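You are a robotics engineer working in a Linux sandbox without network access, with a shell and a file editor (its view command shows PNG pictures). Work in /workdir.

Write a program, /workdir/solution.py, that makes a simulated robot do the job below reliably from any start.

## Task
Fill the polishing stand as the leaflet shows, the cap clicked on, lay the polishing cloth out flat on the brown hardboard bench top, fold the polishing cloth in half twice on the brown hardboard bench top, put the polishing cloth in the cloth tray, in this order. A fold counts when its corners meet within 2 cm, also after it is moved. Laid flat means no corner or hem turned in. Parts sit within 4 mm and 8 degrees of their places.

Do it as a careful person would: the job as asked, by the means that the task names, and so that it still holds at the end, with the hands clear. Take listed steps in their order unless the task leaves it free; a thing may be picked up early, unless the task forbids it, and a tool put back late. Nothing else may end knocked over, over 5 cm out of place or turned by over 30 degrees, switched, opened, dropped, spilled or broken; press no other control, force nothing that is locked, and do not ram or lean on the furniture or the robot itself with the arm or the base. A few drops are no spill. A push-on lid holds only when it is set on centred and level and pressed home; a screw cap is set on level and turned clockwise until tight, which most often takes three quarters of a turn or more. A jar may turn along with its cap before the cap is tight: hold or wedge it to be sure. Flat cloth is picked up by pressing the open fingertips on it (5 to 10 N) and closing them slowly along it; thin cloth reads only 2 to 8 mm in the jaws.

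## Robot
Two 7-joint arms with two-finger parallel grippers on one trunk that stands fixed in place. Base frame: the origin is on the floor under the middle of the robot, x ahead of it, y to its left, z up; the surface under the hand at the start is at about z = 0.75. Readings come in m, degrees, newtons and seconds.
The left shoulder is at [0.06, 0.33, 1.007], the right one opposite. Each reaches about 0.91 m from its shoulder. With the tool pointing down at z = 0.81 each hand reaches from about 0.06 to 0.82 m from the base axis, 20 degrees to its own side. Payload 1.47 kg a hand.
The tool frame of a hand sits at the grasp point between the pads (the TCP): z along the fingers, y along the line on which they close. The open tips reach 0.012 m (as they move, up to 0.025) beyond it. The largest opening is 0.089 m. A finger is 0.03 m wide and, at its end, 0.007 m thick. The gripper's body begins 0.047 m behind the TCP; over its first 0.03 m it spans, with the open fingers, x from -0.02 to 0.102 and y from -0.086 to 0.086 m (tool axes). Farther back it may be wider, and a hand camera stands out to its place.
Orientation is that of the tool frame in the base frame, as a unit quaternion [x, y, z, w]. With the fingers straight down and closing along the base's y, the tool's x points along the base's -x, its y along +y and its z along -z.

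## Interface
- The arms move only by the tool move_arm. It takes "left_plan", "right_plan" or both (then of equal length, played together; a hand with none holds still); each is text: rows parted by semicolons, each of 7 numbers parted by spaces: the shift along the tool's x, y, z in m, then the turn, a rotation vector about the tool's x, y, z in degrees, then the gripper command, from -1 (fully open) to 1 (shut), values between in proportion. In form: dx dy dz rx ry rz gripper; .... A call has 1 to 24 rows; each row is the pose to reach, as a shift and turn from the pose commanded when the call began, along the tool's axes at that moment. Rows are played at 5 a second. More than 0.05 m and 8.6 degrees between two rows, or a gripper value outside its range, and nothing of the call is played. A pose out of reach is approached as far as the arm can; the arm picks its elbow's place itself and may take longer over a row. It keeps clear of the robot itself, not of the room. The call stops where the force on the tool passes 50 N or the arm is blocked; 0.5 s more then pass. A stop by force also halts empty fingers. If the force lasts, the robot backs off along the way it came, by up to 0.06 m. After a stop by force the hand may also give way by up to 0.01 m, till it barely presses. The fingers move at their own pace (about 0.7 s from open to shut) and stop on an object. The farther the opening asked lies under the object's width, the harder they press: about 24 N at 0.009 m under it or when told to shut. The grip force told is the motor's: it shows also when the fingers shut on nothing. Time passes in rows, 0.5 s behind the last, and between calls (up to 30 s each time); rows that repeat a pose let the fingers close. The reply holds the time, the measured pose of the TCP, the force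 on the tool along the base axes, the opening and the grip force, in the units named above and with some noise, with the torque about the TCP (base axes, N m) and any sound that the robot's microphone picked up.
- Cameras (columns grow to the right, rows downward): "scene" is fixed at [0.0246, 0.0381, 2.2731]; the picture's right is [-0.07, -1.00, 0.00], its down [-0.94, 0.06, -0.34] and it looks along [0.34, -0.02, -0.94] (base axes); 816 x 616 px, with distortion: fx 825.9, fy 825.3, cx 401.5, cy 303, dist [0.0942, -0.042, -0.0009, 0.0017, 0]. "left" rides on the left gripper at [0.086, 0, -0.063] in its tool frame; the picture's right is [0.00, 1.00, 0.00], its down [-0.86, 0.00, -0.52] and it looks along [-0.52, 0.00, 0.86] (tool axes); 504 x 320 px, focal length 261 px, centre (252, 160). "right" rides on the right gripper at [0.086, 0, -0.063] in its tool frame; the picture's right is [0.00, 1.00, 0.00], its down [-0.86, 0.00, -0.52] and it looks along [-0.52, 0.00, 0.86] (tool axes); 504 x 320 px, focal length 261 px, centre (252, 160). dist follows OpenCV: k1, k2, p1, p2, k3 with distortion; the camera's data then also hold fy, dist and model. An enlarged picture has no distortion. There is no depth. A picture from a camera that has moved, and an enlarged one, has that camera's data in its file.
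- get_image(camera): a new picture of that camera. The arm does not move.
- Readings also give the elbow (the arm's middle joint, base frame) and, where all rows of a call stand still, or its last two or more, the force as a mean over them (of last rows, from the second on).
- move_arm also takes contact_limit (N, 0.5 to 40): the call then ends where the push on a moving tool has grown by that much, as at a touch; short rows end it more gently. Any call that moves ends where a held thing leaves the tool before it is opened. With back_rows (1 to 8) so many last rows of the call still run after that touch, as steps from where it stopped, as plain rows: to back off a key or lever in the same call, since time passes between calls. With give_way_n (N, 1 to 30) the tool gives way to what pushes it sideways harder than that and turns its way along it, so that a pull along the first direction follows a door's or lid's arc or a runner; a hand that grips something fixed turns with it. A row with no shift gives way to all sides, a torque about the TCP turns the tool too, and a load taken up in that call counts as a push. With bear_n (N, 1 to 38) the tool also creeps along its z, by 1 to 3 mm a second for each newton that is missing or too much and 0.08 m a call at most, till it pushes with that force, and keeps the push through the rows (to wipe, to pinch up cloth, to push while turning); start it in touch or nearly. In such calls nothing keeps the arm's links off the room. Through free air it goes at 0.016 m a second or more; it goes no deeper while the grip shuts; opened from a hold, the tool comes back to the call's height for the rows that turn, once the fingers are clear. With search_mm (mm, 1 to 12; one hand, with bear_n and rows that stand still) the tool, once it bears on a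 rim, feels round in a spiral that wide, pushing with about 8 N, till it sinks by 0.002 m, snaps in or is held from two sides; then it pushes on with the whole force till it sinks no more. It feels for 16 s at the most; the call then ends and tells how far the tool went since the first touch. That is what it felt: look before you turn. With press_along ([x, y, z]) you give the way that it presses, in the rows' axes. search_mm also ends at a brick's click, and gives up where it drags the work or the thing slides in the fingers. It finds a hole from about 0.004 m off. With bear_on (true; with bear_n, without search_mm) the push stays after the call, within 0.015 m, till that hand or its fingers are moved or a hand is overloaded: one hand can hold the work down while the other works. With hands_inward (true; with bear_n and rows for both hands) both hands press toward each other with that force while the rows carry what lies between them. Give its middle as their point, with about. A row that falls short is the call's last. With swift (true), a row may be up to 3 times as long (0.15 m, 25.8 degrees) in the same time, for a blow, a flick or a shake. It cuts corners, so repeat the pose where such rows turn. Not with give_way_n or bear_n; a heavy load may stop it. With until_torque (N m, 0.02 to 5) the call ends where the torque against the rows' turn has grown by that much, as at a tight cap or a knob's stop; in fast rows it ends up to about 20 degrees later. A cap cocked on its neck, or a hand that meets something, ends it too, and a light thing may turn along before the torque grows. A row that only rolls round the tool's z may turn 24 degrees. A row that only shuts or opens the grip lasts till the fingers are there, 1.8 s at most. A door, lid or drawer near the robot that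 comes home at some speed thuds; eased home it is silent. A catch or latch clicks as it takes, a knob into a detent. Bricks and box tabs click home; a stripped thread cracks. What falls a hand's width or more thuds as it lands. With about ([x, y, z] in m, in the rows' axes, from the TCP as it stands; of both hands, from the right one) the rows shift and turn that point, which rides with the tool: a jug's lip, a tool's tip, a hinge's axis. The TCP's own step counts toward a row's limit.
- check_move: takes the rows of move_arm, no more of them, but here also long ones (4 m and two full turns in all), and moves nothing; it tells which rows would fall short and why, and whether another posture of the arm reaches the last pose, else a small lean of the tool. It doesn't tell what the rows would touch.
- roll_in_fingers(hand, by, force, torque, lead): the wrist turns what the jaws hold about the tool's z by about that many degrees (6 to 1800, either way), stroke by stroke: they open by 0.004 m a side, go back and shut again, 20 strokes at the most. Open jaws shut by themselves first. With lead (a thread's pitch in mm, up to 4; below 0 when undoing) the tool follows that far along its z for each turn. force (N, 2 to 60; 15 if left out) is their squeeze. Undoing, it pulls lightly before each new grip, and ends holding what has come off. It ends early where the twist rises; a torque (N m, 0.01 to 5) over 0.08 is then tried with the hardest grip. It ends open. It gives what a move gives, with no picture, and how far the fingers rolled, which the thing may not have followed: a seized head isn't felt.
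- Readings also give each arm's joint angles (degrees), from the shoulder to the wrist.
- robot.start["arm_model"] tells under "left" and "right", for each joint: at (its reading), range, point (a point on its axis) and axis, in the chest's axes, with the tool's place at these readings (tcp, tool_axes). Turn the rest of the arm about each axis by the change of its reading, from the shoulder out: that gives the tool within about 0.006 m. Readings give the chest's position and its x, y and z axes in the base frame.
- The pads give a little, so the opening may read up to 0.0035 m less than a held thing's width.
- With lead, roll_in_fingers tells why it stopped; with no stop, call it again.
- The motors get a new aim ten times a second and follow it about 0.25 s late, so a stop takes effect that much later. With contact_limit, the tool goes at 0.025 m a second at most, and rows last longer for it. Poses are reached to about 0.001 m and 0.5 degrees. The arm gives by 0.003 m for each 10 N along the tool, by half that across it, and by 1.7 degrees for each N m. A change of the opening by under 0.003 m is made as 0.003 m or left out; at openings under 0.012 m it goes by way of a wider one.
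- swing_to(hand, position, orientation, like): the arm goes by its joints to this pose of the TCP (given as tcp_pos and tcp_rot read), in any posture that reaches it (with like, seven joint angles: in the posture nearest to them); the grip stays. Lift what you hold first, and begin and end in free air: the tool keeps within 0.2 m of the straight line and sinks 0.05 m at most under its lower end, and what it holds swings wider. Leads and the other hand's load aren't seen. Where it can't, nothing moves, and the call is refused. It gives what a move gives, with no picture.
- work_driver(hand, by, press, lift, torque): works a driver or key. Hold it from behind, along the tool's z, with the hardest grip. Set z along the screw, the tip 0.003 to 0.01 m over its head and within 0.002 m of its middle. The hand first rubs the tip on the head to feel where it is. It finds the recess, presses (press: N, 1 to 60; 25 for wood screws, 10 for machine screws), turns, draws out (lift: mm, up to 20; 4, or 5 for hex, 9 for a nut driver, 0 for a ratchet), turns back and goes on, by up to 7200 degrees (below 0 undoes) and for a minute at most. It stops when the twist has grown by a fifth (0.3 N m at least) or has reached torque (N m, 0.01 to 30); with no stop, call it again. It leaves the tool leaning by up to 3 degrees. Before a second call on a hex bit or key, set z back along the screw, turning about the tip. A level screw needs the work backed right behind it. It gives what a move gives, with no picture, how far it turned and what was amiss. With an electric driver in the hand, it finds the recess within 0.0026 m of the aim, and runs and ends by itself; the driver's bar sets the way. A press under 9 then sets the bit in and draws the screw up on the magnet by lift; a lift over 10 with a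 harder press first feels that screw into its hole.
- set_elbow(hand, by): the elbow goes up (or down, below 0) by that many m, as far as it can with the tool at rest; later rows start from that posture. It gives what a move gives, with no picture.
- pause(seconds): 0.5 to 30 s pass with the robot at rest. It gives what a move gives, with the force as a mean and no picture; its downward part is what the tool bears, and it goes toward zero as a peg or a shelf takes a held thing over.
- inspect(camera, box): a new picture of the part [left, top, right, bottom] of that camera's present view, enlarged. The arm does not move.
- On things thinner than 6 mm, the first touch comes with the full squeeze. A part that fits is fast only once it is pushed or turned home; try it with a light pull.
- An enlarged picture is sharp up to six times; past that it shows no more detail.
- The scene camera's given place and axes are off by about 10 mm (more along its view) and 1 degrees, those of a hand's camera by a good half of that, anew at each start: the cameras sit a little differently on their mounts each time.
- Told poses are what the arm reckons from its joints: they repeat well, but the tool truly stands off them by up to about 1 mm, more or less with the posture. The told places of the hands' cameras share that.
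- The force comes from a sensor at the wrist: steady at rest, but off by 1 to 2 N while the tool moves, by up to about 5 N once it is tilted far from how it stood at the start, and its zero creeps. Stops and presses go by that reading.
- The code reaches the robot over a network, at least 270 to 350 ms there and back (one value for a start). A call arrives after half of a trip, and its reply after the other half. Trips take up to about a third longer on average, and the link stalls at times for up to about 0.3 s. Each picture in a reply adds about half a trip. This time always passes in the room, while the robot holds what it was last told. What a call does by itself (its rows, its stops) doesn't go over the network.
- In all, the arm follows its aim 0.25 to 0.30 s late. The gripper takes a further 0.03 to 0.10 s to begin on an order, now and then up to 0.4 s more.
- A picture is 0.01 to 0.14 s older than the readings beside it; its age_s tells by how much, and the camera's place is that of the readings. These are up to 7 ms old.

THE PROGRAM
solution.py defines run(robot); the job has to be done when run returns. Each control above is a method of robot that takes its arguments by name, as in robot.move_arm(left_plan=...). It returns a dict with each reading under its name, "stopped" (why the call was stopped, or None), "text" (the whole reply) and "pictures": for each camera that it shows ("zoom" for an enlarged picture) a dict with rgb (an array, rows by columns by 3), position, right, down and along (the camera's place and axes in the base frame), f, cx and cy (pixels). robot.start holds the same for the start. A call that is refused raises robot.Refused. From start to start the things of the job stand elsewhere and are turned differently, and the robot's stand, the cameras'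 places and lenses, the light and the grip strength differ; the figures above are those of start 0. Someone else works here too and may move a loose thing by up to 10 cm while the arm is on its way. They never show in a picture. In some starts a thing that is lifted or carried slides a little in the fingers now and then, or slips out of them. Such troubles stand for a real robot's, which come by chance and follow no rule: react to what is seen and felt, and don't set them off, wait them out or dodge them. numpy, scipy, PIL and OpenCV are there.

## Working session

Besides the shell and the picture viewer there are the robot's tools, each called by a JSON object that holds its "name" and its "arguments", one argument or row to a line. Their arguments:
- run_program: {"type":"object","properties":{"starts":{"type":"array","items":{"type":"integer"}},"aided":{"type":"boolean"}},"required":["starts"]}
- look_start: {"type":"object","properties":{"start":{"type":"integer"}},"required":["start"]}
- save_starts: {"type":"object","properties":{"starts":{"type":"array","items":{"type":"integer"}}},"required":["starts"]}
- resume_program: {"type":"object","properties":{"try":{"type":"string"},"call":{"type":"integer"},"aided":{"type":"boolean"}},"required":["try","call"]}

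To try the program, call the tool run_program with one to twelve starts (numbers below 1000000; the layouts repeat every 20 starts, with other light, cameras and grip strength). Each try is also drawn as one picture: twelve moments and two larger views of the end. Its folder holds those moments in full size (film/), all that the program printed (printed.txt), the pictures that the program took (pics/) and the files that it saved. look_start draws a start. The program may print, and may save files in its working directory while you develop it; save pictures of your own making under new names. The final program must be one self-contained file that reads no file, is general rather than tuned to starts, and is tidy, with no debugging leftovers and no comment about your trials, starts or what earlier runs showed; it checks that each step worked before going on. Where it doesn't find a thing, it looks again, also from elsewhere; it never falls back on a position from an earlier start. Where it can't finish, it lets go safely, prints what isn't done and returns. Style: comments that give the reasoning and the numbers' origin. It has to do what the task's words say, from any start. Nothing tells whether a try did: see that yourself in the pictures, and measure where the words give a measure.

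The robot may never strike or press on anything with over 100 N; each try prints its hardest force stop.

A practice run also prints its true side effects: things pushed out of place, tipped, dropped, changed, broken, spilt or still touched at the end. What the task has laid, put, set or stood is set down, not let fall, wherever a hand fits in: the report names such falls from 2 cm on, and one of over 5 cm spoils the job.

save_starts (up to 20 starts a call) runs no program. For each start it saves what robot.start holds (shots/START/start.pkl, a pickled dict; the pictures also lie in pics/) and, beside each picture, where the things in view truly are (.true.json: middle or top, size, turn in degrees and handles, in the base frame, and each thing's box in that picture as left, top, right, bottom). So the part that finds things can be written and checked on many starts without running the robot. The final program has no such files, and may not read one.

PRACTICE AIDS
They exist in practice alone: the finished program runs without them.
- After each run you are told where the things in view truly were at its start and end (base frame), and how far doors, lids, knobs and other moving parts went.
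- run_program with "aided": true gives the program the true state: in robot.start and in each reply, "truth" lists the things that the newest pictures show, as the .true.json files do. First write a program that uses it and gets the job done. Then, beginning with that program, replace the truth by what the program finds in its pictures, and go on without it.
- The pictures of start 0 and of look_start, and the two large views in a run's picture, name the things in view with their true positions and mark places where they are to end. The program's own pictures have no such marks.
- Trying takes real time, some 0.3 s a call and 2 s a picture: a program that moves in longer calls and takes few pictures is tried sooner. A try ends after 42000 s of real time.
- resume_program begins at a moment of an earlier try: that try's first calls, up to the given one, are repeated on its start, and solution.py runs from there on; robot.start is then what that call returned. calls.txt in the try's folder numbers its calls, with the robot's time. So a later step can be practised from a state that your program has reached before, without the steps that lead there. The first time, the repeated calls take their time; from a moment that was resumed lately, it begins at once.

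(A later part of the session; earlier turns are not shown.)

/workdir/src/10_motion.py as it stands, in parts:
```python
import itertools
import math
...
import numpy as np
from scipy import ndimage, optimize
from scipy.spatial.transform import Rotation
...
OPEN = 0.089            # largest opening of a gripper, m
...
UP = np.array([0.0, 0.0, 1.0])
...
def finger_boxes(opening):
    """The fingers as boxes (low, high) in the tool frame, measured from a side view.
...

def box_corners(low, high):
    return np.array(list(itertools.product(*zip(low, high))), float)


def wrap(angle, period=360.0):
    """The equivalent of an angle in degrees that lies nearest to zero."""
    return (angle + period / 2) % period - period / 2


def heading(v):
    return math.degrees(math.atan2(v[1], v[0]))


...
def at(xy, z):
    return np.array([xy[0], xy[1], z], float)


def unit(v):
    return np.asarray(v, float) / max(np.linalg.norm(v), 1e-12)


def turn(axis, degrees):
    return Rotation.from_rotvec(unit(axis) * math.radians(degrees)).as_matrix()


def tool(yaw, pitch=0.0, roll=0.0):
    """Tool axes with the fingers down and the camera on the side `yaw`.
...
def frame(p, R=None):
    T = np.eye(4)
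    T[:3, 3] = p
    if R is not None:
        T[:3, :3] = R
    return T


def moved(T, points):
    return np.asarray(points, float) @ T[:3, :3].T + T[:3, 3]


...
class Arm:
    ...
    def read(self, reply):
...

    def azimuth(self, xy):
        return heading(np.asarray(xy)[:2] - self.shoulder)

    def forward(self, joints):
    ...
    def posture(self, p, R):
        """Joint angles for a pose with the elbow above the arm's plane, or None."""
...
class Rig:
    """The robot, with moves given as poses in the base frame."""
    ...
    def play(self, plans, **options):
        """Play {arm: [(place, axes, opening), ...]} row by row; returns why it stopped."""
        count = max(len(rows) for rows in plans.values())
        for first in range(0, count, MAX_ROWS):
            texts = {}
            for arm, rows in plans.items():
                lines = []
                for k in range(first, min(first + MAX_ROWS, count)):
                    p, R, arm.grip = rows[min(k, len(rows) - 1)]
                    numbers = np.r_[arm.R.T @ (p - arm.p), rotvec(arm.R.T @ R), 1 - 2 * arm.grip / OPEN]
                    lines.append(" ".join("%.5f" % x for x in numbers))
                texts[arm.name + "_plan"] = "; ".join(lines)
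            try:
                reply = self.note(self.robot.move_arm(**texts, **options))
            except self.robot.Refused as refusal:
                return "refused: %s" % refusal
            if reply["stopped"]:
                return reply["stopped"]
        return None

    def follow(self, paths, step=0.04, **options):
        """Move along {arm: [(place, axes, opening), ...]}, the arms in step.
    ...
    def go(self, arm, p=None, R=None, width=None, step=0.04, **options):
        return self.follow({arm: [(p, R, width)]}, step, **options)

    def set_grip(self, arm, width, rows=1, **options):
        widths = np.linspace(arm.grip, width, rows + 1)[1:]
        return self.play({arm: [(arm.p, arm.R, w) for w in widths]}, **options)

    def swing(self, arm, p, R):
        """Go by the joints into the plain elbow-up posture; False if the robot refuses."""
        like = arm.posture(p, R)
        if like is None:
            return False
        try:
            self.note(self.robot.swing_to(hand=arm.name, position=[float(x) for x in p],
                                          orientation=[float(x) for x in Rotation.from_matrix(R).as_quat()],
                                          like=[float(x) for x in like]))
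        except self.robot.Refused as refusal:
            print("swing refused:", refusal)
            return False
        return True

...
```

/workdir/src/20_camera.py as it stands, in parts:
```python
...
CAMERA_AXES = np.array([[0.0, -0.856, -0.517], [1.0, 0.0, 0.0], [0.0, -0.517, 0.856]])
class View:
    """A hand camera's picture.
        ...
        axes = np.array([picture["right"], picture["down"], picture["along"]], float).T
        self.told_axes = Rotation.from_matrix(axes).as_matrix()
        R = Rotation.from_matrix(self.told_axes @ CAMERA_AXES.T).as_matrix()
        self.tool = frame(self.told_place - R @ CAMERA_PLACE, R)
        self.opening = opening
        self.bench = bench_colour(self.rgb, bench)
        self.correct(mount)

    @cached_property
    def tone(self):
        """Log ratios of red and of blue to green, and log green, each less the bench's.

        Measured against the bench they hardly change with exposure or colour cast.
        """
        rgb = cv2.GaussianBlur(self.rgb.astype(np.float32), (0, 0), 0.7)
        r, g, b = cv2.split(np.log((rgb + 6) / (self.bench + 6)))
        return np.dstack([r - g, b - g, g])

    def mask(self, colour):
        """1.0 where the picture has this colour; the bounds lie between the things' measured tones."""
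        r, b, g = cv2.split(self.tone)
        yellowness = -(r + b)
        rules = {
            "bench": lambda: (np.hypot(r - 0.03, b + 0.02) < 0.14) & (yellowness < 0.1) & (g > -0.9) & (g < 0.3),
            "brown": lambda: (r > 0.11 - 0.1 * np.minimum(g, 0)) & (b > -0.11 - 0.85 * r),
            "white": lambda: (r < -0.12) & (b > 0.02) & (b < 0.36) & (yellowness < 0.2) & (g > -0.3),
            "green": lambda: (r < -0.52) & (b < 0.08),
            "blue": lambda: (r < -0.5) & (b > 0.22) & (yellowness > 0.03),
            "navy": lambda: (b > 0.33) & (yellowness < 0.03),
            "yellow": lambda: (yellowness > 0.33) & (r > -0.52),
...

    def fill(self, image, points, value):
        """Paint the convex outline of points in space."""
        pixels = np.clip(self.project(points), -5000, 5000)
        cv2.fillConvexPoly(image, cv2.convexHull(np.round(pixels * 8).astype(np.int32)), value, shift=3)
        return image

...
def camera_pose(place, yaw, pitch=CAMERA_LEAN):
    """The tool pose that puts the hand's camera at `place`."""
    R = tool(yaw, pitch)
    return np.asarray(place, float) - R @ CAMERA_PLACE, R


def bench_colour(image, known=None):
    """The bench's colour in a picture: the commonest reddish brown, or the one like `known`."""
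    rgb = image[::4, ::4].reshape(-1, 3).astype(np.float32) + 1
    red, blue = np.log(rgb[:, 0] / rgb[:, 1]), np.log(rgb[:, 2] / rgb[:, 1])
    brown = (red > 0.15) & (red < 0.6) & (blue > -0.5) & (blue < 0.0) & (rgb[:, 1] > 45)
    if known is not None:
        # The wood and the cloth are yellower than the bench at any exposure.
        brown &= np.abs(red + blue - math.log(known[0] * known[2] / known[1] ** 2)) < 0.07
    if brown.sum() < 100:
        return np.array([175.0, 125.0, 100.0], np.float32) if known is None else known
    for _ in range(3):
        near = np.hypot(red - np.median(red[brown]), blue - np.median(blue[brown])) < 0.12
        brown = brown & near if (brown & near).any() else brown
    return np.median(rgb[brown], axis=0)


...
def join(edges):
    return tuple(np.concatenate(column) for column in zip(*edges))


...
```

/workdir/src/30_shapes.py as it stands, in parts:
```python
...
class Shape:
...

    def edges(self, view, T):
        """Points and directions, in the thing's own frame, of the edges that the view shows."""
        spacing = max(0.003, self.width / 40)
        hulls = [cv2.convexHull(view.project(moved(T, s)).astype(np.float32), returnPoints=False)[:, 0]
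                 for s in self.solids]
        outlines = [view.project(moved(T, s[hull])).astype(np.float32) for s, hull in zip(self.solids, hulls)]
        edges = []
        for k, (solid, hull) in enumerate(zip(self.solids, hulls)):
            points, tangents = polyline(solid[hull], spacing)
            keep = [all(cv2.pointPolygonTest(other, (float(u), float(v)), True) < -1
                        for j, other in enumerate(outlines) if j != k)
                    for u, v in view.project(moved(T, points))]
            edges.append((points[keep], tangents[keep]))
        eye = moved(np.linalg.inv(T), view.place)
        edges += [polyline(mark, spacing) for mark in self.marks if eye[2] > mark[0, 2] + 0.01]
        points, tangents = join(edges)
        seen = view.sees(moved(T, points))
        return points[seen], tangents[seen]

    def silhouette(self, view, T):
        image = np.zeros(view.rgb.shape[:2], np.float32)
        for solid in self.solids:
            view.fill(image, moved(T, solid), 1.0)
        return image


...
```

```bash
cd /workdir && cat dev/debug.py dev/build.py dev/res.sh dev/load.py dev/t_parts.py exp/e5.py exp/lib1.py exp/e4.py
```

```text
import pickle, os, time
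np.set_printoptions(precision=4, suppress=True, linewidth=200)
def dump(name, obj):
    pickle.dump(obj, open(name + '.pkl', 'wb'))
def truth(reply, name):
    return [t for t in reply.get('truth', []) if t['name'] == name]
def show(arm, tag=''):
    print(tag, arm.name, 'p', arm.p, 'yaw %.1f' % heading(arm.R[:, 0]), 'z', arm.R[:, 2], 'w %.4f' % arm.width, 'F', arm.force, 'q', arm.joints)
class Timed:
    def __init__(s, robot): s.r=robot; s.start=robot.start; s.Refused=robot.Refused; s.log=[]; s.clock=0
    def __getattr__(s, n):
        f=getattr(s.r,n)
        def g(**k):
            t=time.time(); r=f(**k); c=r.get('clock',s.clock)
            s.log.append((n,round(time.time()-t,1),round(c-s.clock,1))); s.clock=c
            return r
        return g
_log = open('log.txt', 'w')
def log(*a):
    print(*a, file=_log); _log.flush()
def show(arm, tag=''):
    log(tag, arm.name, 'p', arm.p, 'yaw %.1f' % heading(arm.R[:, 0]), 'w %.4f' % arm.width, 'F', arm.force, 'q', arm.joints.round().astype(int))
def resume_start(robot):
    """a resumed program's start lacks the arm model"""
    if 'arm_model' not in robot.start:
        robot.start['arm_model'] = pickle.load(open('/workdir/shots/0/start.pkl', 'rb'))['arm_model']
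        if 'left_tcp_pos' not in robot.start:
            robot.start.update(robot.pause(seconds=0.5))
def cloth_truth(robot, tag, camera='scene'):
    r = robot.get_image(camera=camera); c = truth(r, 'polishing cloth')
    if c: log(tag, 'own', c[0]['own_corners'], 'open', c[0]['lies_open'], 'top', c[0]['top_z'], {k:v for k,v in c[0].items() if k not in ('own_corners','lies_open','top_z','name','corners')})
    return (c[0] if c else None), r
"""build.py [exp/file.py]: join the sources (and an experiment) into solution.py"""
import sys,glob
parts=[open(f).read().strip('\n') for f in sorted(glob.glob('/workdir/src/*.py'))]
if len(sys.argv)>1:
    parts.append(open('/workdir/dev/debug.py').read())
    parts+= [open(f).read() for f in sys.argv[1:]]
open('/workdir/solution.py','w').write('\n\n\n'.join(parts).rstrip('\n')+'\n')
compile(open('/workdir/solution.py').read(),'solution.py','exec')
#!/bin/bash
# res.sh cols scale : logs and montage of the newest batch
cd /workdir; n=$(ls runs | tail -1 | cut -d_ -f1); D=$(ls -d runs/${n}_*)
for d in $D; do echo "== $d $(tail -1 $d/calls.txt)"; cut -c1-${4:-220} $d/log.txt; done
python3 dev/mont.py v/a.png ${1:-3} ${2:-1} $(for d in $D; do ls $d/pics/*.png | grep -v 000_ | grep -E "${3:-.}"; done); date
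import glob,pickle,time,sys,os
sys.path.insert(0,'/workdir/dev')
from mont import mont
for f in sorted(glob.glob('/workdir/src/*.py')): exec(compile(open(f).read(),f,'exec'))
np.set_printoptions(precision=4,suppress=True,linewidth=200)
def things(rec):
    T={}
    for q in rec:
        for t in q['truth']: T[(t['name'],tuple(t.get('centre',t.get('top'))))]=t
    return list(T.values())
from load import *
cal=pickle.load(open('/workdir/v/cal7.pkl','rb'))
NM={'compound bar':BARS,'felt wheel':[WHEEL],'alloy polish':[BOTTLE],'polish cap':[CAP]}
def draw(v,items,scale=2):
    im=cv2.resize(v.rgb[...,::-1],None,fx=scale,fy=scale,interpolation=cv2.INTER_CUBIC)
    for sh,T in items:
        for u in v.project(moved(T,sh.edges(v,T)[0])): cv2.circle(im,tuple(((u+0.5)*scale*8-4).round().astype(int)),6,(255,0,255),-1,shift=3)
    return im
if __name__=='__main__':
  ims=[]
  for d in sorted(glob.glob('/workdir/runs/007*')):
    rec=pickle.load(open(d+'/rec.pkl','rb')); TT=things(rec); t0=time.time()
    V=[View(q['pic'],cal[d,'left']) for q in rec if q['tag'] in('survey0','survey1','survey2','cal')]
    ch=Chart([0.2,-0.1],[0.9,0.9],0.002)
    T,q=find_fixture(STAND,V,ch,0.75,1)
    st=[t for t in TT if t['name']=='polishing stand'][0]['centre']
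    S=[View(q['pic'],cal[d,'left'],bench=V[0].bench) for q in rec if q['tag']=='stand']
    T2,q2=fit_pose(STAND,T,S,ON_BENCH,(0.002,0.001,0.001))
    s='%s stand %.2f %s %.2f | %s %.2f |'%(d[-3:],q,((T[:2,3]-st[:2])*1000).round(1),heading(T[:,0]),((T2[:2,3]-st[:2])*1000).round(1),heading(T2[:,0]))
    items=[(STAND,T2)]; H=[View(q['pic'],cal[d,'left'],q['w'],V[0].bench) for q in rec if q['tag']=='hover']; E=[]
    for sh in BARS+[BOTTLE,WHEEL,CAP]:
        s+=' '+sh.name.split()[0]+':'
        for T,q in find_standing(sh,V,ch,0.75,7 if sh is WHEEL else 3):
            m=[t for t in TT if sh in NM.get(t['name'],[]) and np.linalg.norm(T[:2,3]-t['centre'][:2])<0.006]
            s+=' %.2f%s'%(q,'' if m else 'X')
            if m:
                h=min(H,key=lambda v:np.linalg.norm(v.tool[:2,3]-T[:2,3])); T,q=best_pose(sh,[T],[h]); s+='/%.2f'%q
                E.append(np.r_[(T[:2,3]-m[0]['centre'][:2])*1000,wrap(heading(T[:,0])-m[0]['yaw'],90) if sh.symmetry else 0]); items.append((sh,T))
                if d[-2:] in('t8','t3') and (sh is not WHEEL or len(E)==6):
                    u=(h.project(moved(T,[0,0,sh.height/2]))*4).astype(int); ims.append(np.pad(draw(h,[(sh,T)],4),((200,200),(200,200),(0,0)))[u[1]+50:u[1]+350,u[0]+80:u[0]+320])
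    E=np.array(E); print(s,'\n    n',len(E),'mean',E.mean(0).round(2),'maxdev',np.abs(E-E.mean(0)).max(0).round(1),'%.1fs'%(time.time()-t0))
  mont(ims,'/workdir/v/a.png',7,1)
Z=0.75
def aim_pose(target,yaw,pitch,dist):
    R=tool(yaw,pitch); along=R@[-0.517,0,0.856]
    return camera_pose(target-along*dist,yaw,pitch)
def run(robot):
    rig=Rig(robot); L,R=rig.left,rig.right
    T=robot.start['truth']; rec=[]
    def shot(a,tag,box=None):
        r=robot.get_image(camera=a.name) if box is None else robot.inspect(camera=a.name,box=box)
        rec.append(dict(tag=tag,arm=a.name,pic=list(r['pictures'].values())[0],p=a.p,R=a.R,w=a.width,truth=r['truth'],q=a.joints)); return r
    def go(a,pose,tag):
        s=rig.go(a,*pose); rig.pause(0.5)
        if s or np.linalg.norm(a.p-pose[0])>0.003: log(tag,s,a.p-pose[0]); show(a)
        return shot(a,tag)
    log(rig.swing(R,np.array([0.35,-0.30,1.10]),tool(0,0)))
    log(rig.swing(L,*camera_pose([0.42,0.35,1.2],0)))
    r=shot(L,'survey0'); 
    st=None
    for t in T+r['truth']:
        if t['name']=='polishing stand': st=np.array(t['centre'])
    if st is None: st=np.array([0.635,0.395,0.769])
    go(L,camera_pose([st[0]-0.16,st[1]+0.10,1.15],35),'survey1')
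    go(L,camera_pose([st[0]-0.16,st[1]-0.15,1.15],-35),'survey2')
    tgt=at(st[:2]+[-0.02,0],Z)
    for yaw,pitch,d in ((-80,5,0.36),(-40,25,0.33),(0,45,0.33),(0,15,0.33),(40,25,0.33),(80,5,0.36)):
        go(L,aim_pose(tgt,yaw,pitch,d),'cal')
    go(L,aim_pose(at(st[:2],Z+0.02),90,0,0.24),'stand')
    go(L,aim_pose(at(st[:2]-[0.02,0],Z+0.02),0,40,0.2),'stand')
    go(L,aim_pose(at(st[:2],Z+0.02),-90,0,0.24),'stand')
    seen={}
    for q in rec:
        for t in q['truth']:
            if t['name'] in('compound bar','felt wheel','alloy polish','polish cap'): seen[tuple(t['centre'])]=t
    for t in sorted(seen.values(),key=lambda t:t['centre'][1]):
        c=np.array(t['centre']); yaw=L.azimuth(c)+wrap(t['yaw']-L.azimuth(c),90)
        rig.go(L,at(c,0.90),tool(yaw),0.055); shot(L,'hover')
    rig.go(L,np.array([0.3,0.55,1.1]),tool(30,0),OPEN)
    tgt=at(st[:2]+[-0.1,-0.45],Z)
    for yaw,pitch,d in ((-40,10,0.36),(0,30,0.33),(30,50,0.33),(30,15,0.33),(70,30,0.33),(110,15,0.36)):
        go(R,aim_pose(tgt,yaw,pitch,d),'calr')
    dump('rec',rec)
Z=0.75
def yellow(v):
    f=v.rgb.astype(np.float32)+4
    return ((f[...,1]-f[...,2])-0.5*(f[...,0]-f[...,1]))/f.sum(2)
def bisector(v,p):
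    ch=Chart(p-0.05,p+0.05,0.001); P=ch.points(Z+0.002); m=v.sample(yellow(v),P)>0.1
    d=P[...,:2]-p; r=np.linalg.norm(d,axis=-1); m&=(r<0.04)
    return unit(d[m].mean(0))
def near_yaw(arm,xy,yaw,prefer):
    return min((yaw,yaw+180),key=lambda a:abs(wrap(a-prefer)))
def pinch(rig,spots,F=7,rows=5):
    """spots {arm:(xy,yaw,w)}"""
    rig.follow({a:[(at(xy,max(a.p[2],0.87)),tool(yaw),w),(at(xy,Z+tip_reach(w)+0.014),None,None)] for a,(xy,yaw,w) in spots.items()})
    rig.play({a:[(at(xy,Z+tip_reach(w)+0.005),tool(yaw),w)]*2 for a,(xy,yaw,w) in spots.items()})
    s=rig.play({a:[(a.p,a.R,a.grip)]*5 for a in spots},bear_n=F)
    for a in spots: show(a,'borne %.4f %s'%(a.p[2]-tip_reach(a.width),s))
    s=rig.play({a:[(a.p,a.R,w) for w in np.linspace(a.grip,0,rows+1)[1:]] for a in spots},bear_n=F)
    for a in spots: show(a,'shut %s t=%s'%(s,rig.reply['clock']))
def top_view(rig,arm,xy,h=0.42,yaw=None):
    yaw=arm.azimuth(xy) if yaw is None else yaw
    p,R=camera_pose(at(xy+direction(yaw)*-0.04,Z+h),yaw)
    rig.follow({arm:[(at(arm.p,max(arm.p[2],0.9)),None,None),(p,R,OPEN)]})
def run(robot):
    rig=Rig(robot); L,R=rig.left,rig.right
    rot,w,inn={0.3576:(0,0.055,0.035),0.2696:(90,0.05,0.02),0.3817:(90,0.04,0.015)}[robot.start['left_tcp_pos'][0]]
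    ty,tx={0.3576:(0.06,0.6),0.2696:(0.06,0.7),0.3817:(0.06,0.6)}[robot.start['left_tcp_pos'][0]]
    c=truth(robot.start,'polishing cloth')[0]; C=np.array(c['own_corners'])[:,:2]
    rig.swing(L,np.array([0.35,0.35,1.05]),tool(30,0))
    p,Rm=camera_pose(at(np.array(c['centre'][:2])-0.02,Z+0.36),40); rig.swing(R,p,Rm)
    c,r=cloth_truth(robot,'start','right'); v=View(r['pictures']['right'])
    spots={}
    for a,k,pref in ((L,3,30),(R,2,-10)):
        b=bisector(v,C[k]); spots[a]=(C[k]+b*inn,near_yaw(a,C[k],heading(b)+rot,pref),w); log(a.name,b,spots[a])
    pinch(rig,spots)
    robot.get_image(camera='left'); robot.get_image(camera='right')
    cy=ty+0.0; x0=tx-0.37
    half=0.125
    yl,yr=(0+-45,45) if rot==0 else (45,-45)
    # lift and spread
    log(rig.follow({L:[(L.p+[0,0,0.08],None,None),(np.array([x0+0.3,cy+half-0.02,1.12]),tool(yl),None)],R:[(R.p+[0,0,0.08],None,None),(np.array([x0+0.3,cy-half+0.02,1.12]),tool(yr),None)]},0.03))
    show(L);show(R)
    for k in range(7):
        rig.follow({L:[(L.p+[0,0.008,0],None,None)],R:[(R.p-[0,0.008,0],None,None)]})
        log('gap %.3f'%(L.p[1]-R.p[1]),L.force,R.force,L.width,R.width)
        if R.force[1]-L.force[1]>3: break
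    rig.follow({L:[(L.p-[0,0.004,0],None,None)],R:[(R.p+[0,0.004,0],None,None)]})
    cloth_truth(robot,'hanging')
    path=[(x0+0.36,1.10),(x0+0.30,1.03),(x0+0.07,0.80),(x0+0.04,0.781)]
    log(rig.follow({a:[(np.array([x,a.p[1],z]),None,None) for x,z in path] for a in (L,R)},0.03)); show(L);show(R)
    cloth_truth(robot,'laid','left')
    rig.follow({a:[(None,None,0.04),(a.p+[0,0,0.1],None,None)] for a in (L,R)},0.03)
    rig.go(L,np.array([0.3,0.4,1.05]))
    top_view(rig,R,np.array([x0+0.17,cy]),0.42,30)
    cloth_truth(robot,'flat','right')
```

View /workdir/start0/pics/000_scene.png

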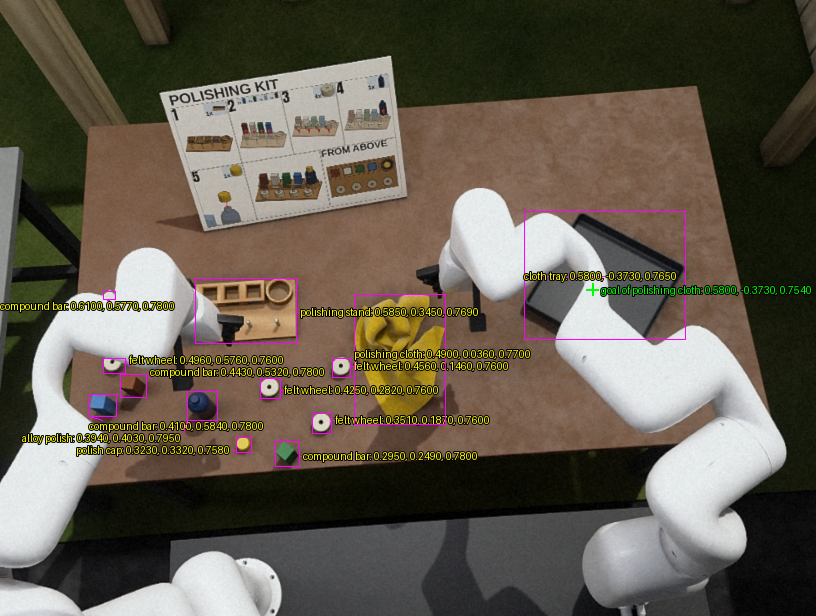

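```bash
cd /workdir && ls runs/007_start0 runs/007_start0/pics | head -70; cat runs/007_start0/calls.txt | head -30; cat shots/0/pics/*scene.true.json | head -c 3500
```

```text
runs/007_start0:
calls.txt
film
film.png
log.txt
pics
printed.txt
rec.pkl
solution.py

runs/007_start0/pics:
000_left.json
000_left.png
000_right.json
000_right.png
000_scene.json
000_scene.png
004_left.json
004_left.png
007_left.json
007_left.png
011_left.json
011_left.png
015_left.json
015_left.png
018_left.json
018_left.png
022_left.json
022_left.png
026_left.json
026_left.png
029_left.json
029_left.png
033_left.json
033_left.png
036_left.json
036_left.png
041_left.json
041_left.png
045_left.json
045_left.png
047_left.json
047_left.png
050_left.json
050_left.png
052_left.json
052_left.png
055_left.json
055_left.png
057_left.json
057_left.png
059_left.json
059_left.png
062_left.json
062_left.png
064_left.json
064_left.png
067_left.json
067_left.png
069_left.json
069_left.png
074_right.json
074_right.png
078_right.json
078_right.png
082_right.json
082_right.png
085_right.json
085_right.png
089_right.json
1 4.0 s swing_to
2 8.1 s swing_to
3 8.5 s get_image
4 10.5 s move_arm
5 11.9 s pause
6 12.2 s get_image
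7 15.4 s move_arm
8 16.9 s pause
9 17.3 s get_image
10 20.0 s move_arm
11 21.4 s pause
12 21.8 s get_image
13 24.3 s move_arm
14 25.6 s pause
15 26.0 s get_image
16 28.5 s move_arm
17 29.8 s pause
18 30.2 s get_image
19 32.3 s move_arm
20 33.8 s pause
21 34.1 s get_image
22 36.4 s move_arm
23 37.8 s pause
24 38.1 s get_image
25 40.6 s move_arm
26 42.0 s pause
27 42.4 s get_image
28 44.0 s move_arm
29 45.5 s pause
30 45.8 s get_image
{"time_s": 0.0, "things": [{"name": "compound bar", "centre": [0.443, 0.532, 0.78], "size": [0.025, 0.025, 0.06], "yaw": 78.0, "tilt": 0, "foot_top_z": [0.75, 0.81], "box": [120, 374, 146, 397]}, {"name": "compound bar", "centre": [0.61, 0.577, 0.78], "size": [0.025, 0.025, 0.06], "yaw": 37.0, "tilt": 0, "foot_top_z": [0.75, 0.81], "box": [103, 291, 115, 299]}, {"name": "compound bar", "centre": [0.295, 0.249, 0.78], "size": [0.025, 0.025, 0.06], "yaw": -43.0, "tilt": 0, "foot_top_z": [0.75, 0.81], "box": [275, 441, 299, 466]}, {"name": "compound bar", "centre": [0.41, 0.584, 0.78], "size": [0.025, 0.025, 0.06], "yaw": -8.0, "tilt": 0, "foot_top_z": [0.75, 0.81], "box": [89, 394, 116, 416]}, {"name": "felt wheel", "centre": [0.456, 0.146, 0.76], "size": [0.034, 0.034, 0.02], "yaw": 99.0, "tilt": 0, "foot_top_z": [0.75, 0.77], "box": [332, 358, 350, 377]}, {"name": "felt wheel", "centre": [0.425, 0.282, 0.76], "size": [0.034, 0.034, 0.02], "yaw": 175.0, "tilt": 0, "foot_top_z": [0.75, 0.77], "box": [260, 378, 280, 398]}, {"name": "felt wheel", "centre": [0.496, 0.576, 0.76], "size": [0.034, 0.034, 0.02], "yaw": 18.0, "tilt": 0, "foot_top_z": [0.75, 0.77], "box": [103, 358, 125, 373]}, {"name": "felt wheel", "centre": [0.351, 0.187, 0.76], "size": [0.034, 0.034, 0.02], "yaw": -30.0, "tilt": 0, "foot_top_z": [0.75, 0.77], "box": [312, 413, 331,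 433]}, {"name": "alloy polish", "centre": [0.394, 0.403, 0.795], "size": [0.039, 0.039, 0.091], "yaw": 81.0, "tilt": 0, "foot_top_z": [0.75, 0.841], "box": [187, 391, 217, 420]}, {"name": "polish cap", "centre": [0.323, 0.332, 0.758], "size": [0.024, 0.024, 0.017], "yaw": -37.0, "tilt": 0, "foot_top_z": [0.75, 0.767], "box": [236, 437, 251, 452]}, {"name": "polishing cloth", "centre": [0.49, 0.036, 0.77], "corners": [[0.587, -0.031, 0.765], [0.566, 0.107, 0.752], [0.341, 0.056, 0.751], [0.384, -0.024, 0.776]], "top_z": 0.813, "own_corners": [[0.58, 0.094, 0.751], [0.581, -0.023, 0.751], [0.522, -0.059, 0.751], [0.341, 0.056, 0.751]], "lies_open": 0.32, "box": [354, 294, 445, 424]}, {"name": "brown hardboard bench top", "top": [0.65, 0.01, 0.75], "size": [1.28, 0.74], "yaw": -90.0}, {"name": "polish tray", "top": [0.58, -0.373, 0.754], "size": [0.224, 0.224], "yaw": -126.0}, {"name": "polishing stand", "centre": [0.585, 0.345, 0.769], "size": [0.23, 0.12, 0.038], "yaw": -90.0, "tilt": 0, "foot_top_z": [0.75, 0.788], "box": [195, 278, 296, 343]}, {"name": "cloth tray", "centre": [0.58, -0.373, 0.765], "size": [0.23, 0.23, 0.03], "yaw": -126.0, "tilt": 0, "foot_top_z": [0.75, 0.78], "box": [524, 211, 685, 339]}]}
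```

```bash
cd /workdir && python3 - <<'EOF'
import re
s=open('src/10_motion.py').read()
s=s.replace('''def box_corners(low, high):''','''def hand_boxes(opening):
    """Fingers, palm with camera, and wrist as boxes; the sizes are the robot description's."""
    return finger_boxes(opening) + [([-0.02, -0.05, -0.077], [0.102, 0.05, -0.047]),
                                    ([-0.04, -0.086, -0.25], [0.105, 0.086, -0.077])]


def clearance(boxes, p, R, points):
    """The least distance from boxes that ride with the tool to points in the room."""
    local = (points - p) @ R
    local = local[np.abs(local[:, :2]).max(axis=1) < 0.14]
    if not len(local):
        return 0.03
    return min(np.linalg.norm(np.maximum(np.maximum(low - local, local - high), 0), axis=1).min()
               for low, high in boxes)


def box_corners(low, high):''')
s=s.replace('''    def azimuth(self, xy):
        return heading(np.asarray(xy)[:2] - self.shoulder)
''','''    @property
    def pose(self):
        return frame(self.p, self.R)

    def azimuth(self, xy):
        return heading(np.asarray(xy)[:2] - self.shoulder)

    def twist(self, p, R):
        """How far the camera's side is turned from the outward direction; the last joint ends near 180."""
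        return wrap(heading(R[:, 0]) - self.azimuth(p))

    def reaches(self, p, R):
        return abs(self.twist(p, R)) < 150 and self.posture(p, R) is not None

    def route(self, p, R):
        """Poses on the way to a goal that neither wind up the wrist nor graze the shoulder."""
        twists = self.twist(self.p, self.R), self.twist(p, R)
        leans = [turn(UP, -heading(axes[:, 0])) @ axes for axes in (self.R, R)]
        lean = Rotation.from_matrix(leans[0].T @ leans[1]).as_rotvec()
        count = max(1, math.ceil(np.linalg.norm(p - self.p) / 0.09), math.ceil(abs(twists[1] - twists[0]) / 60))
        least = min(0.24, *(np.linalg.norm(end[:2] - self.shoulder) for end in (self.p, p)))
        poses = []
        for s in np.arange(1, count + 1) / count:
            place = self.p + s * (p - self.p)
            out = place[:2] - self.shoulder
            place[:2] = self.shoulder + unit(out) * max(np.linalg.norm(out), least)
            yaw = self.azimuth(place) + twists[0] + s * (twists[1] - twists[0])
            poses.append((place, turn(UP, yaw) @ leans[0] @ Rotation.from_rotvec(s * lean).as_matrix()))
        return poses
''')
s=s.replace('''            print("swing refused:", refusal)
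''','').replace('''        except self.robot.Refused as refusal:
            return False''','''        except self.robot.Refused:
            return False''')
s=s.replace('''    def set_grip(self''','''    def travel(self, arm, p, R, width=None, height=0.0, step=0.04):
        """Rise to `height` if lower, cross over and come down to the pose; returns what went amiss."""
        top = max(height, min(arm.p[2], p[2]))
        way = [(at(place, max(place[2], top)), axes, width) for place, axes in arm.route(p, R)]
        rise = [(at(arm.p, top), None, None)] if top > arm.p[2] + 0.002 else []
        sink = [(p, None, None)] if top > p[2] + 0.002 else []
        stop = self.follow({arm: rise + way + sink}, step)
        # Where the arm lags or has been loaded, a second, short move takes up the rest.
        if not stop and np.linalg.norm(arm.p - p) > 0.002:
            stop = self.go(arm, p, R, step=step)
        return stop or ("fell short" if np.linalg.norm(arm.p - p) > 0.006 else None)

    def set_grip(self''')
s+='''
    def look(self, arm):
        picture = self.robot.get_image(camera=arm.name)["pictures"][arm.name]
        view = View(picture, arm.mount, arm.width, arm.bench)
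        if arm.bench is None:
            arm.bench = view.bench
        return view
'''
open('src/10_motion.py','w').write(s)

s=open('src/20_camera.py').read()
s=s.replace('''    def fill(self, image''','''    def hide(self, shape, T):
        """Count what lies behind this thing as unseen."""
        self.clear = self.clear * (1 - cv2.dilate(shape.silhouette(self, T), np.ones((5, 5), np.uint8)))
        return self

    def fill(self, image''')
s=s.replace('''def bench_colour(image''','''def aimed_pose(target, yaw, pitch, distance):
    """The tool pose from which the hand's camera looks straight at `target`."""
    return camera_pose(target - distance * tool(yaw, pitch) @ CAMERA_AXES[:, 2], yaw, pitch)


def bench_colour(image''')
open('src/20_camera.py','w').write(s)

s=open('src/30_shapes.py').read()
s=s.replace('''    def edges(self, view, T):''','''    @cached_property
    def cloud(self):
        """Points about 4 mm apart on the thing's surface, to keep the hand clear of."""
        clouds = [self.points]
        for solid in self.solids:
            steps = [np.linspace(low, high, math.ceil((high - low) / 0.004) + 1)
                     for low, high in zip(solid.min(axis=0), solid.max(axis=0))]
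            grid = np.stack(np.meshgrid(*steps), -1).reshape(-1, 3)
            faces = spatial.ConvexHull(solid).equations
            depth = -(grid @ faces[:, :3].T + faces[:, 3]).max(axis=1)
            clouds.append(grid[(depth > -0.001) & (depth < 0.002)])
        return np.concatenate(clouds)

    def edges(self, view, T):''')
open('src/30_shapes.py','w').write(s)
s=open('src/10_motion.py').read()
s=s.replace('from scipy import ndimage, optimize','from scipy import ndimage, optimize, spatial').replace('import itertools','import copy\nimport itertools')
open('src/10_motion.py','w').write(s)
EOF
cat > dev/build.py <<'EOF'
"""build.py [exp/file.py ...]: join the sources (and an experiment) into solution.py; lines ending in #D are for experiments only"""
import sys,glob,re
parts=[open(f).read().strip('\n') for f in sorted(glob.glob('/workdir/src/*.py'))]
if len(sys.argv)>1:
    parts.append(open('/workdir/dev/debug.py').read())
    parts+= [open(f).read() for f in sys.argv[1:]]
else:
    parts=['\n'.join(l for l in p.split('\n') if not l.rstrip().endswith('#D')) for p in parts]
open('/workdir/solution.py','w').write('\n\n\n'.join(parts).rstrip('\n')+'\n')
compile(open('/workdir/solution.py').read(),'solution.py','exec')
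EOF
cat > dev/t_reach.py <<'EOF'
from load import *
st=pickle.load(open('/workdir/shots/0/start.pkl','rb'))
class Rb: start=st
rig=Rig(Rb); L=rig.left
print(L.limits)
for place,yaw,pitch in [((0.42,0.10),-60,25),((0.36,0.22),-20,45),((0.52,0.20),-95,10),((0.45,0.40),0,31),((0.50,0.62),95,10),((0.36,0.55),30,45),((0.36,0.70),65,25)]:
    p,R=camera_pose(at(place,1.17),yaw,pitch)
    low=min(moved(frame(p,R),box_corners(*b))[:,2].min() for b in hand_boxes(OPEN))
    v=R@CAMERA_AXES[:,2]
    print(place,yaw,pitch,L.posture(p,R),L.twist(p,R),'low %.3f'%low,'aim',(at(place,1.17)+v*0.42/-v[2]))
EOF
cd dev && python3 t_reach.py; cd ..; python3 - <<'EOF'
import pickle,glob,numpy as np
for d in sorted(glob.glob('/workdir/runs/007*')):
    rec=pickle.load(open(d+'/rec.pkl','rb')); T={}
    for i,q in enumerate(rec):
        for t in q['truth']:
            T.setdefault((t['name'],tuple(np.round(t.get('centre',t.get('top')),2))),[]).append(i)
    from collections import Counter
    print(d[-8:],dict(Counter(k[0][-7:] for k in T)))
EOF
```

```text
[[-175.  175.]
 [-116.  118.]
 [-175.  175.]
 [  -3.  181.]
 [-175.  175.]
 [ -95.  178.]
 [-175.  175.]]
(0.42, 0.1) -60 25 [ 20.945  -35.0546   0.     137.7386  18.1521  58.7179 -45.99  ] -31.022773159718184 low 1.058 aim [0.3974 0.1391 0.75  ]
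(0.36, 0.22) -20 45 [ 20.1836 -76.0137   0.     169.578   -0.2     41.4341   0.2812] 0.1129316039690309 low 1.044 aim [0.4574 0.1845 0.75  ]
(0.52, 0.2) -95 10 [  1.7919  -1.4446   0.      98.404   10.042   83.6922 -94.3686] -88.15862840647004 low 1.078 aim [0.5341 0.3617 0.75  ]
(0.45, 0.4) 0 31 [-15.2923 -48.5837   0.     150.3974  10.4448  48.5569 -20.16  ] -11.368165898985296 low 1.053 aim [0.449 0.4   0.75 ]
(0.5, 0.62) 95 10 [-21.3346   0.8967   0.      96.4363  -9.7437  79.9706  75.1429] 69.17282683688771 low 1.078 aim [0.5141 0.4583 0.75  ]
(0.36, 0.55) 30 45 [-38.4705 -58.2974   0.     164.0896  11.9938  30.0641 -16.4282] -6.535442435444622 low 1.044 aim [0.4498 0.6018 0.75  ]
(0.36, 0.7) 65 25 [-45.8378 -28.3626   0.     134.2719 -10.3407  50.7649  24.0865] 15.730239778113344 low 1.058 aim [0.3409 0.6591 0.75  ]
7_start0 {'und bar': 4, 't wheel': 4, ' polish': 1, 'ish cap': 1, 'g cloth': 1, 'nch top': 1, 'sh tray': 1, 'g stand': 1, 'th tray': 1, 'leaflet': 1}
7_start1 {'und bar': 4, 't wheel': 4, ' polish': 1, 'ish cap': 1, 'g cloth': 1, 'nch top': 1, 'sh tray': 1, 'th tray': 1, 'g stand': 1, 'leaflet': 1}
_start10 {'und bar': 4, 't wheel': 4, ' polish': 1, 'ish cap': 1, 'g cloth': 1, 'nch top': 1, 'sh tray': 1, 'g stand': 1, 'leaflet': 1, 'th tray': 1}
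_start15 {'und bar': 4, 't wheel': 4, ' polish': 1, 'ish cap': 1, 'g cloth': 1, 'nch top': 1, 'sh tray': 1, 'g stand': 1, 'th tray': 1, 'leaflet': 1}
_start17 {'und bar': 4, 't wheel': 4, ' polish': 1, 'ish cap': 1, 'g cloth': 1, 'nch top': 1, 'sh tray': 1, 'g stand': 1, 'leaflet': 1, 'th tray': 1}
7_start2 {'und bar': 4, 't wheel': 4, ' polish': 1, 'ish cap': 1, 'g cloth': 1, 'nch top': 1, 'sh tray': 1, 'th tray': 1, 'g stand': 1, 'leaflet': 1}
7_start3 {'und bar': 4, 't wheel': 4, ' polish': 1, 'ish cap': 1, 'g cloth': 1, 'nch top': 1, 'sh tray': 1, 'g stand': 1, 'th tray': 1, 'leaflet': 1}
7_start5 {'und bar': 4, 't wheel': 4, ' polish': 1, 'ish cap': 1, 'g cloth': 1, 'nch top': 1, 'sh tray': 1, 'th tray': 1, 'g stand': 1, 'leaflet': 1}
7_start6 {'und bar': 4, 't wheel': 4, ' polish': 1, 'ish cap': 1, 'g cloth': 1, 'nch top': 1, 'sh tray': 1, 'g stand': 1, 'leaflet': 1, 'th tray': 1}
7_start8 {'und bar': 4, 't wheel': 4, ' polish': 1, 'ish cap': 1, 'g cloth': 1, 'nch top': 1, 'sh tray': 1, 'th tray': 1, 'g stand': 1, 'leaflet': 1}
```

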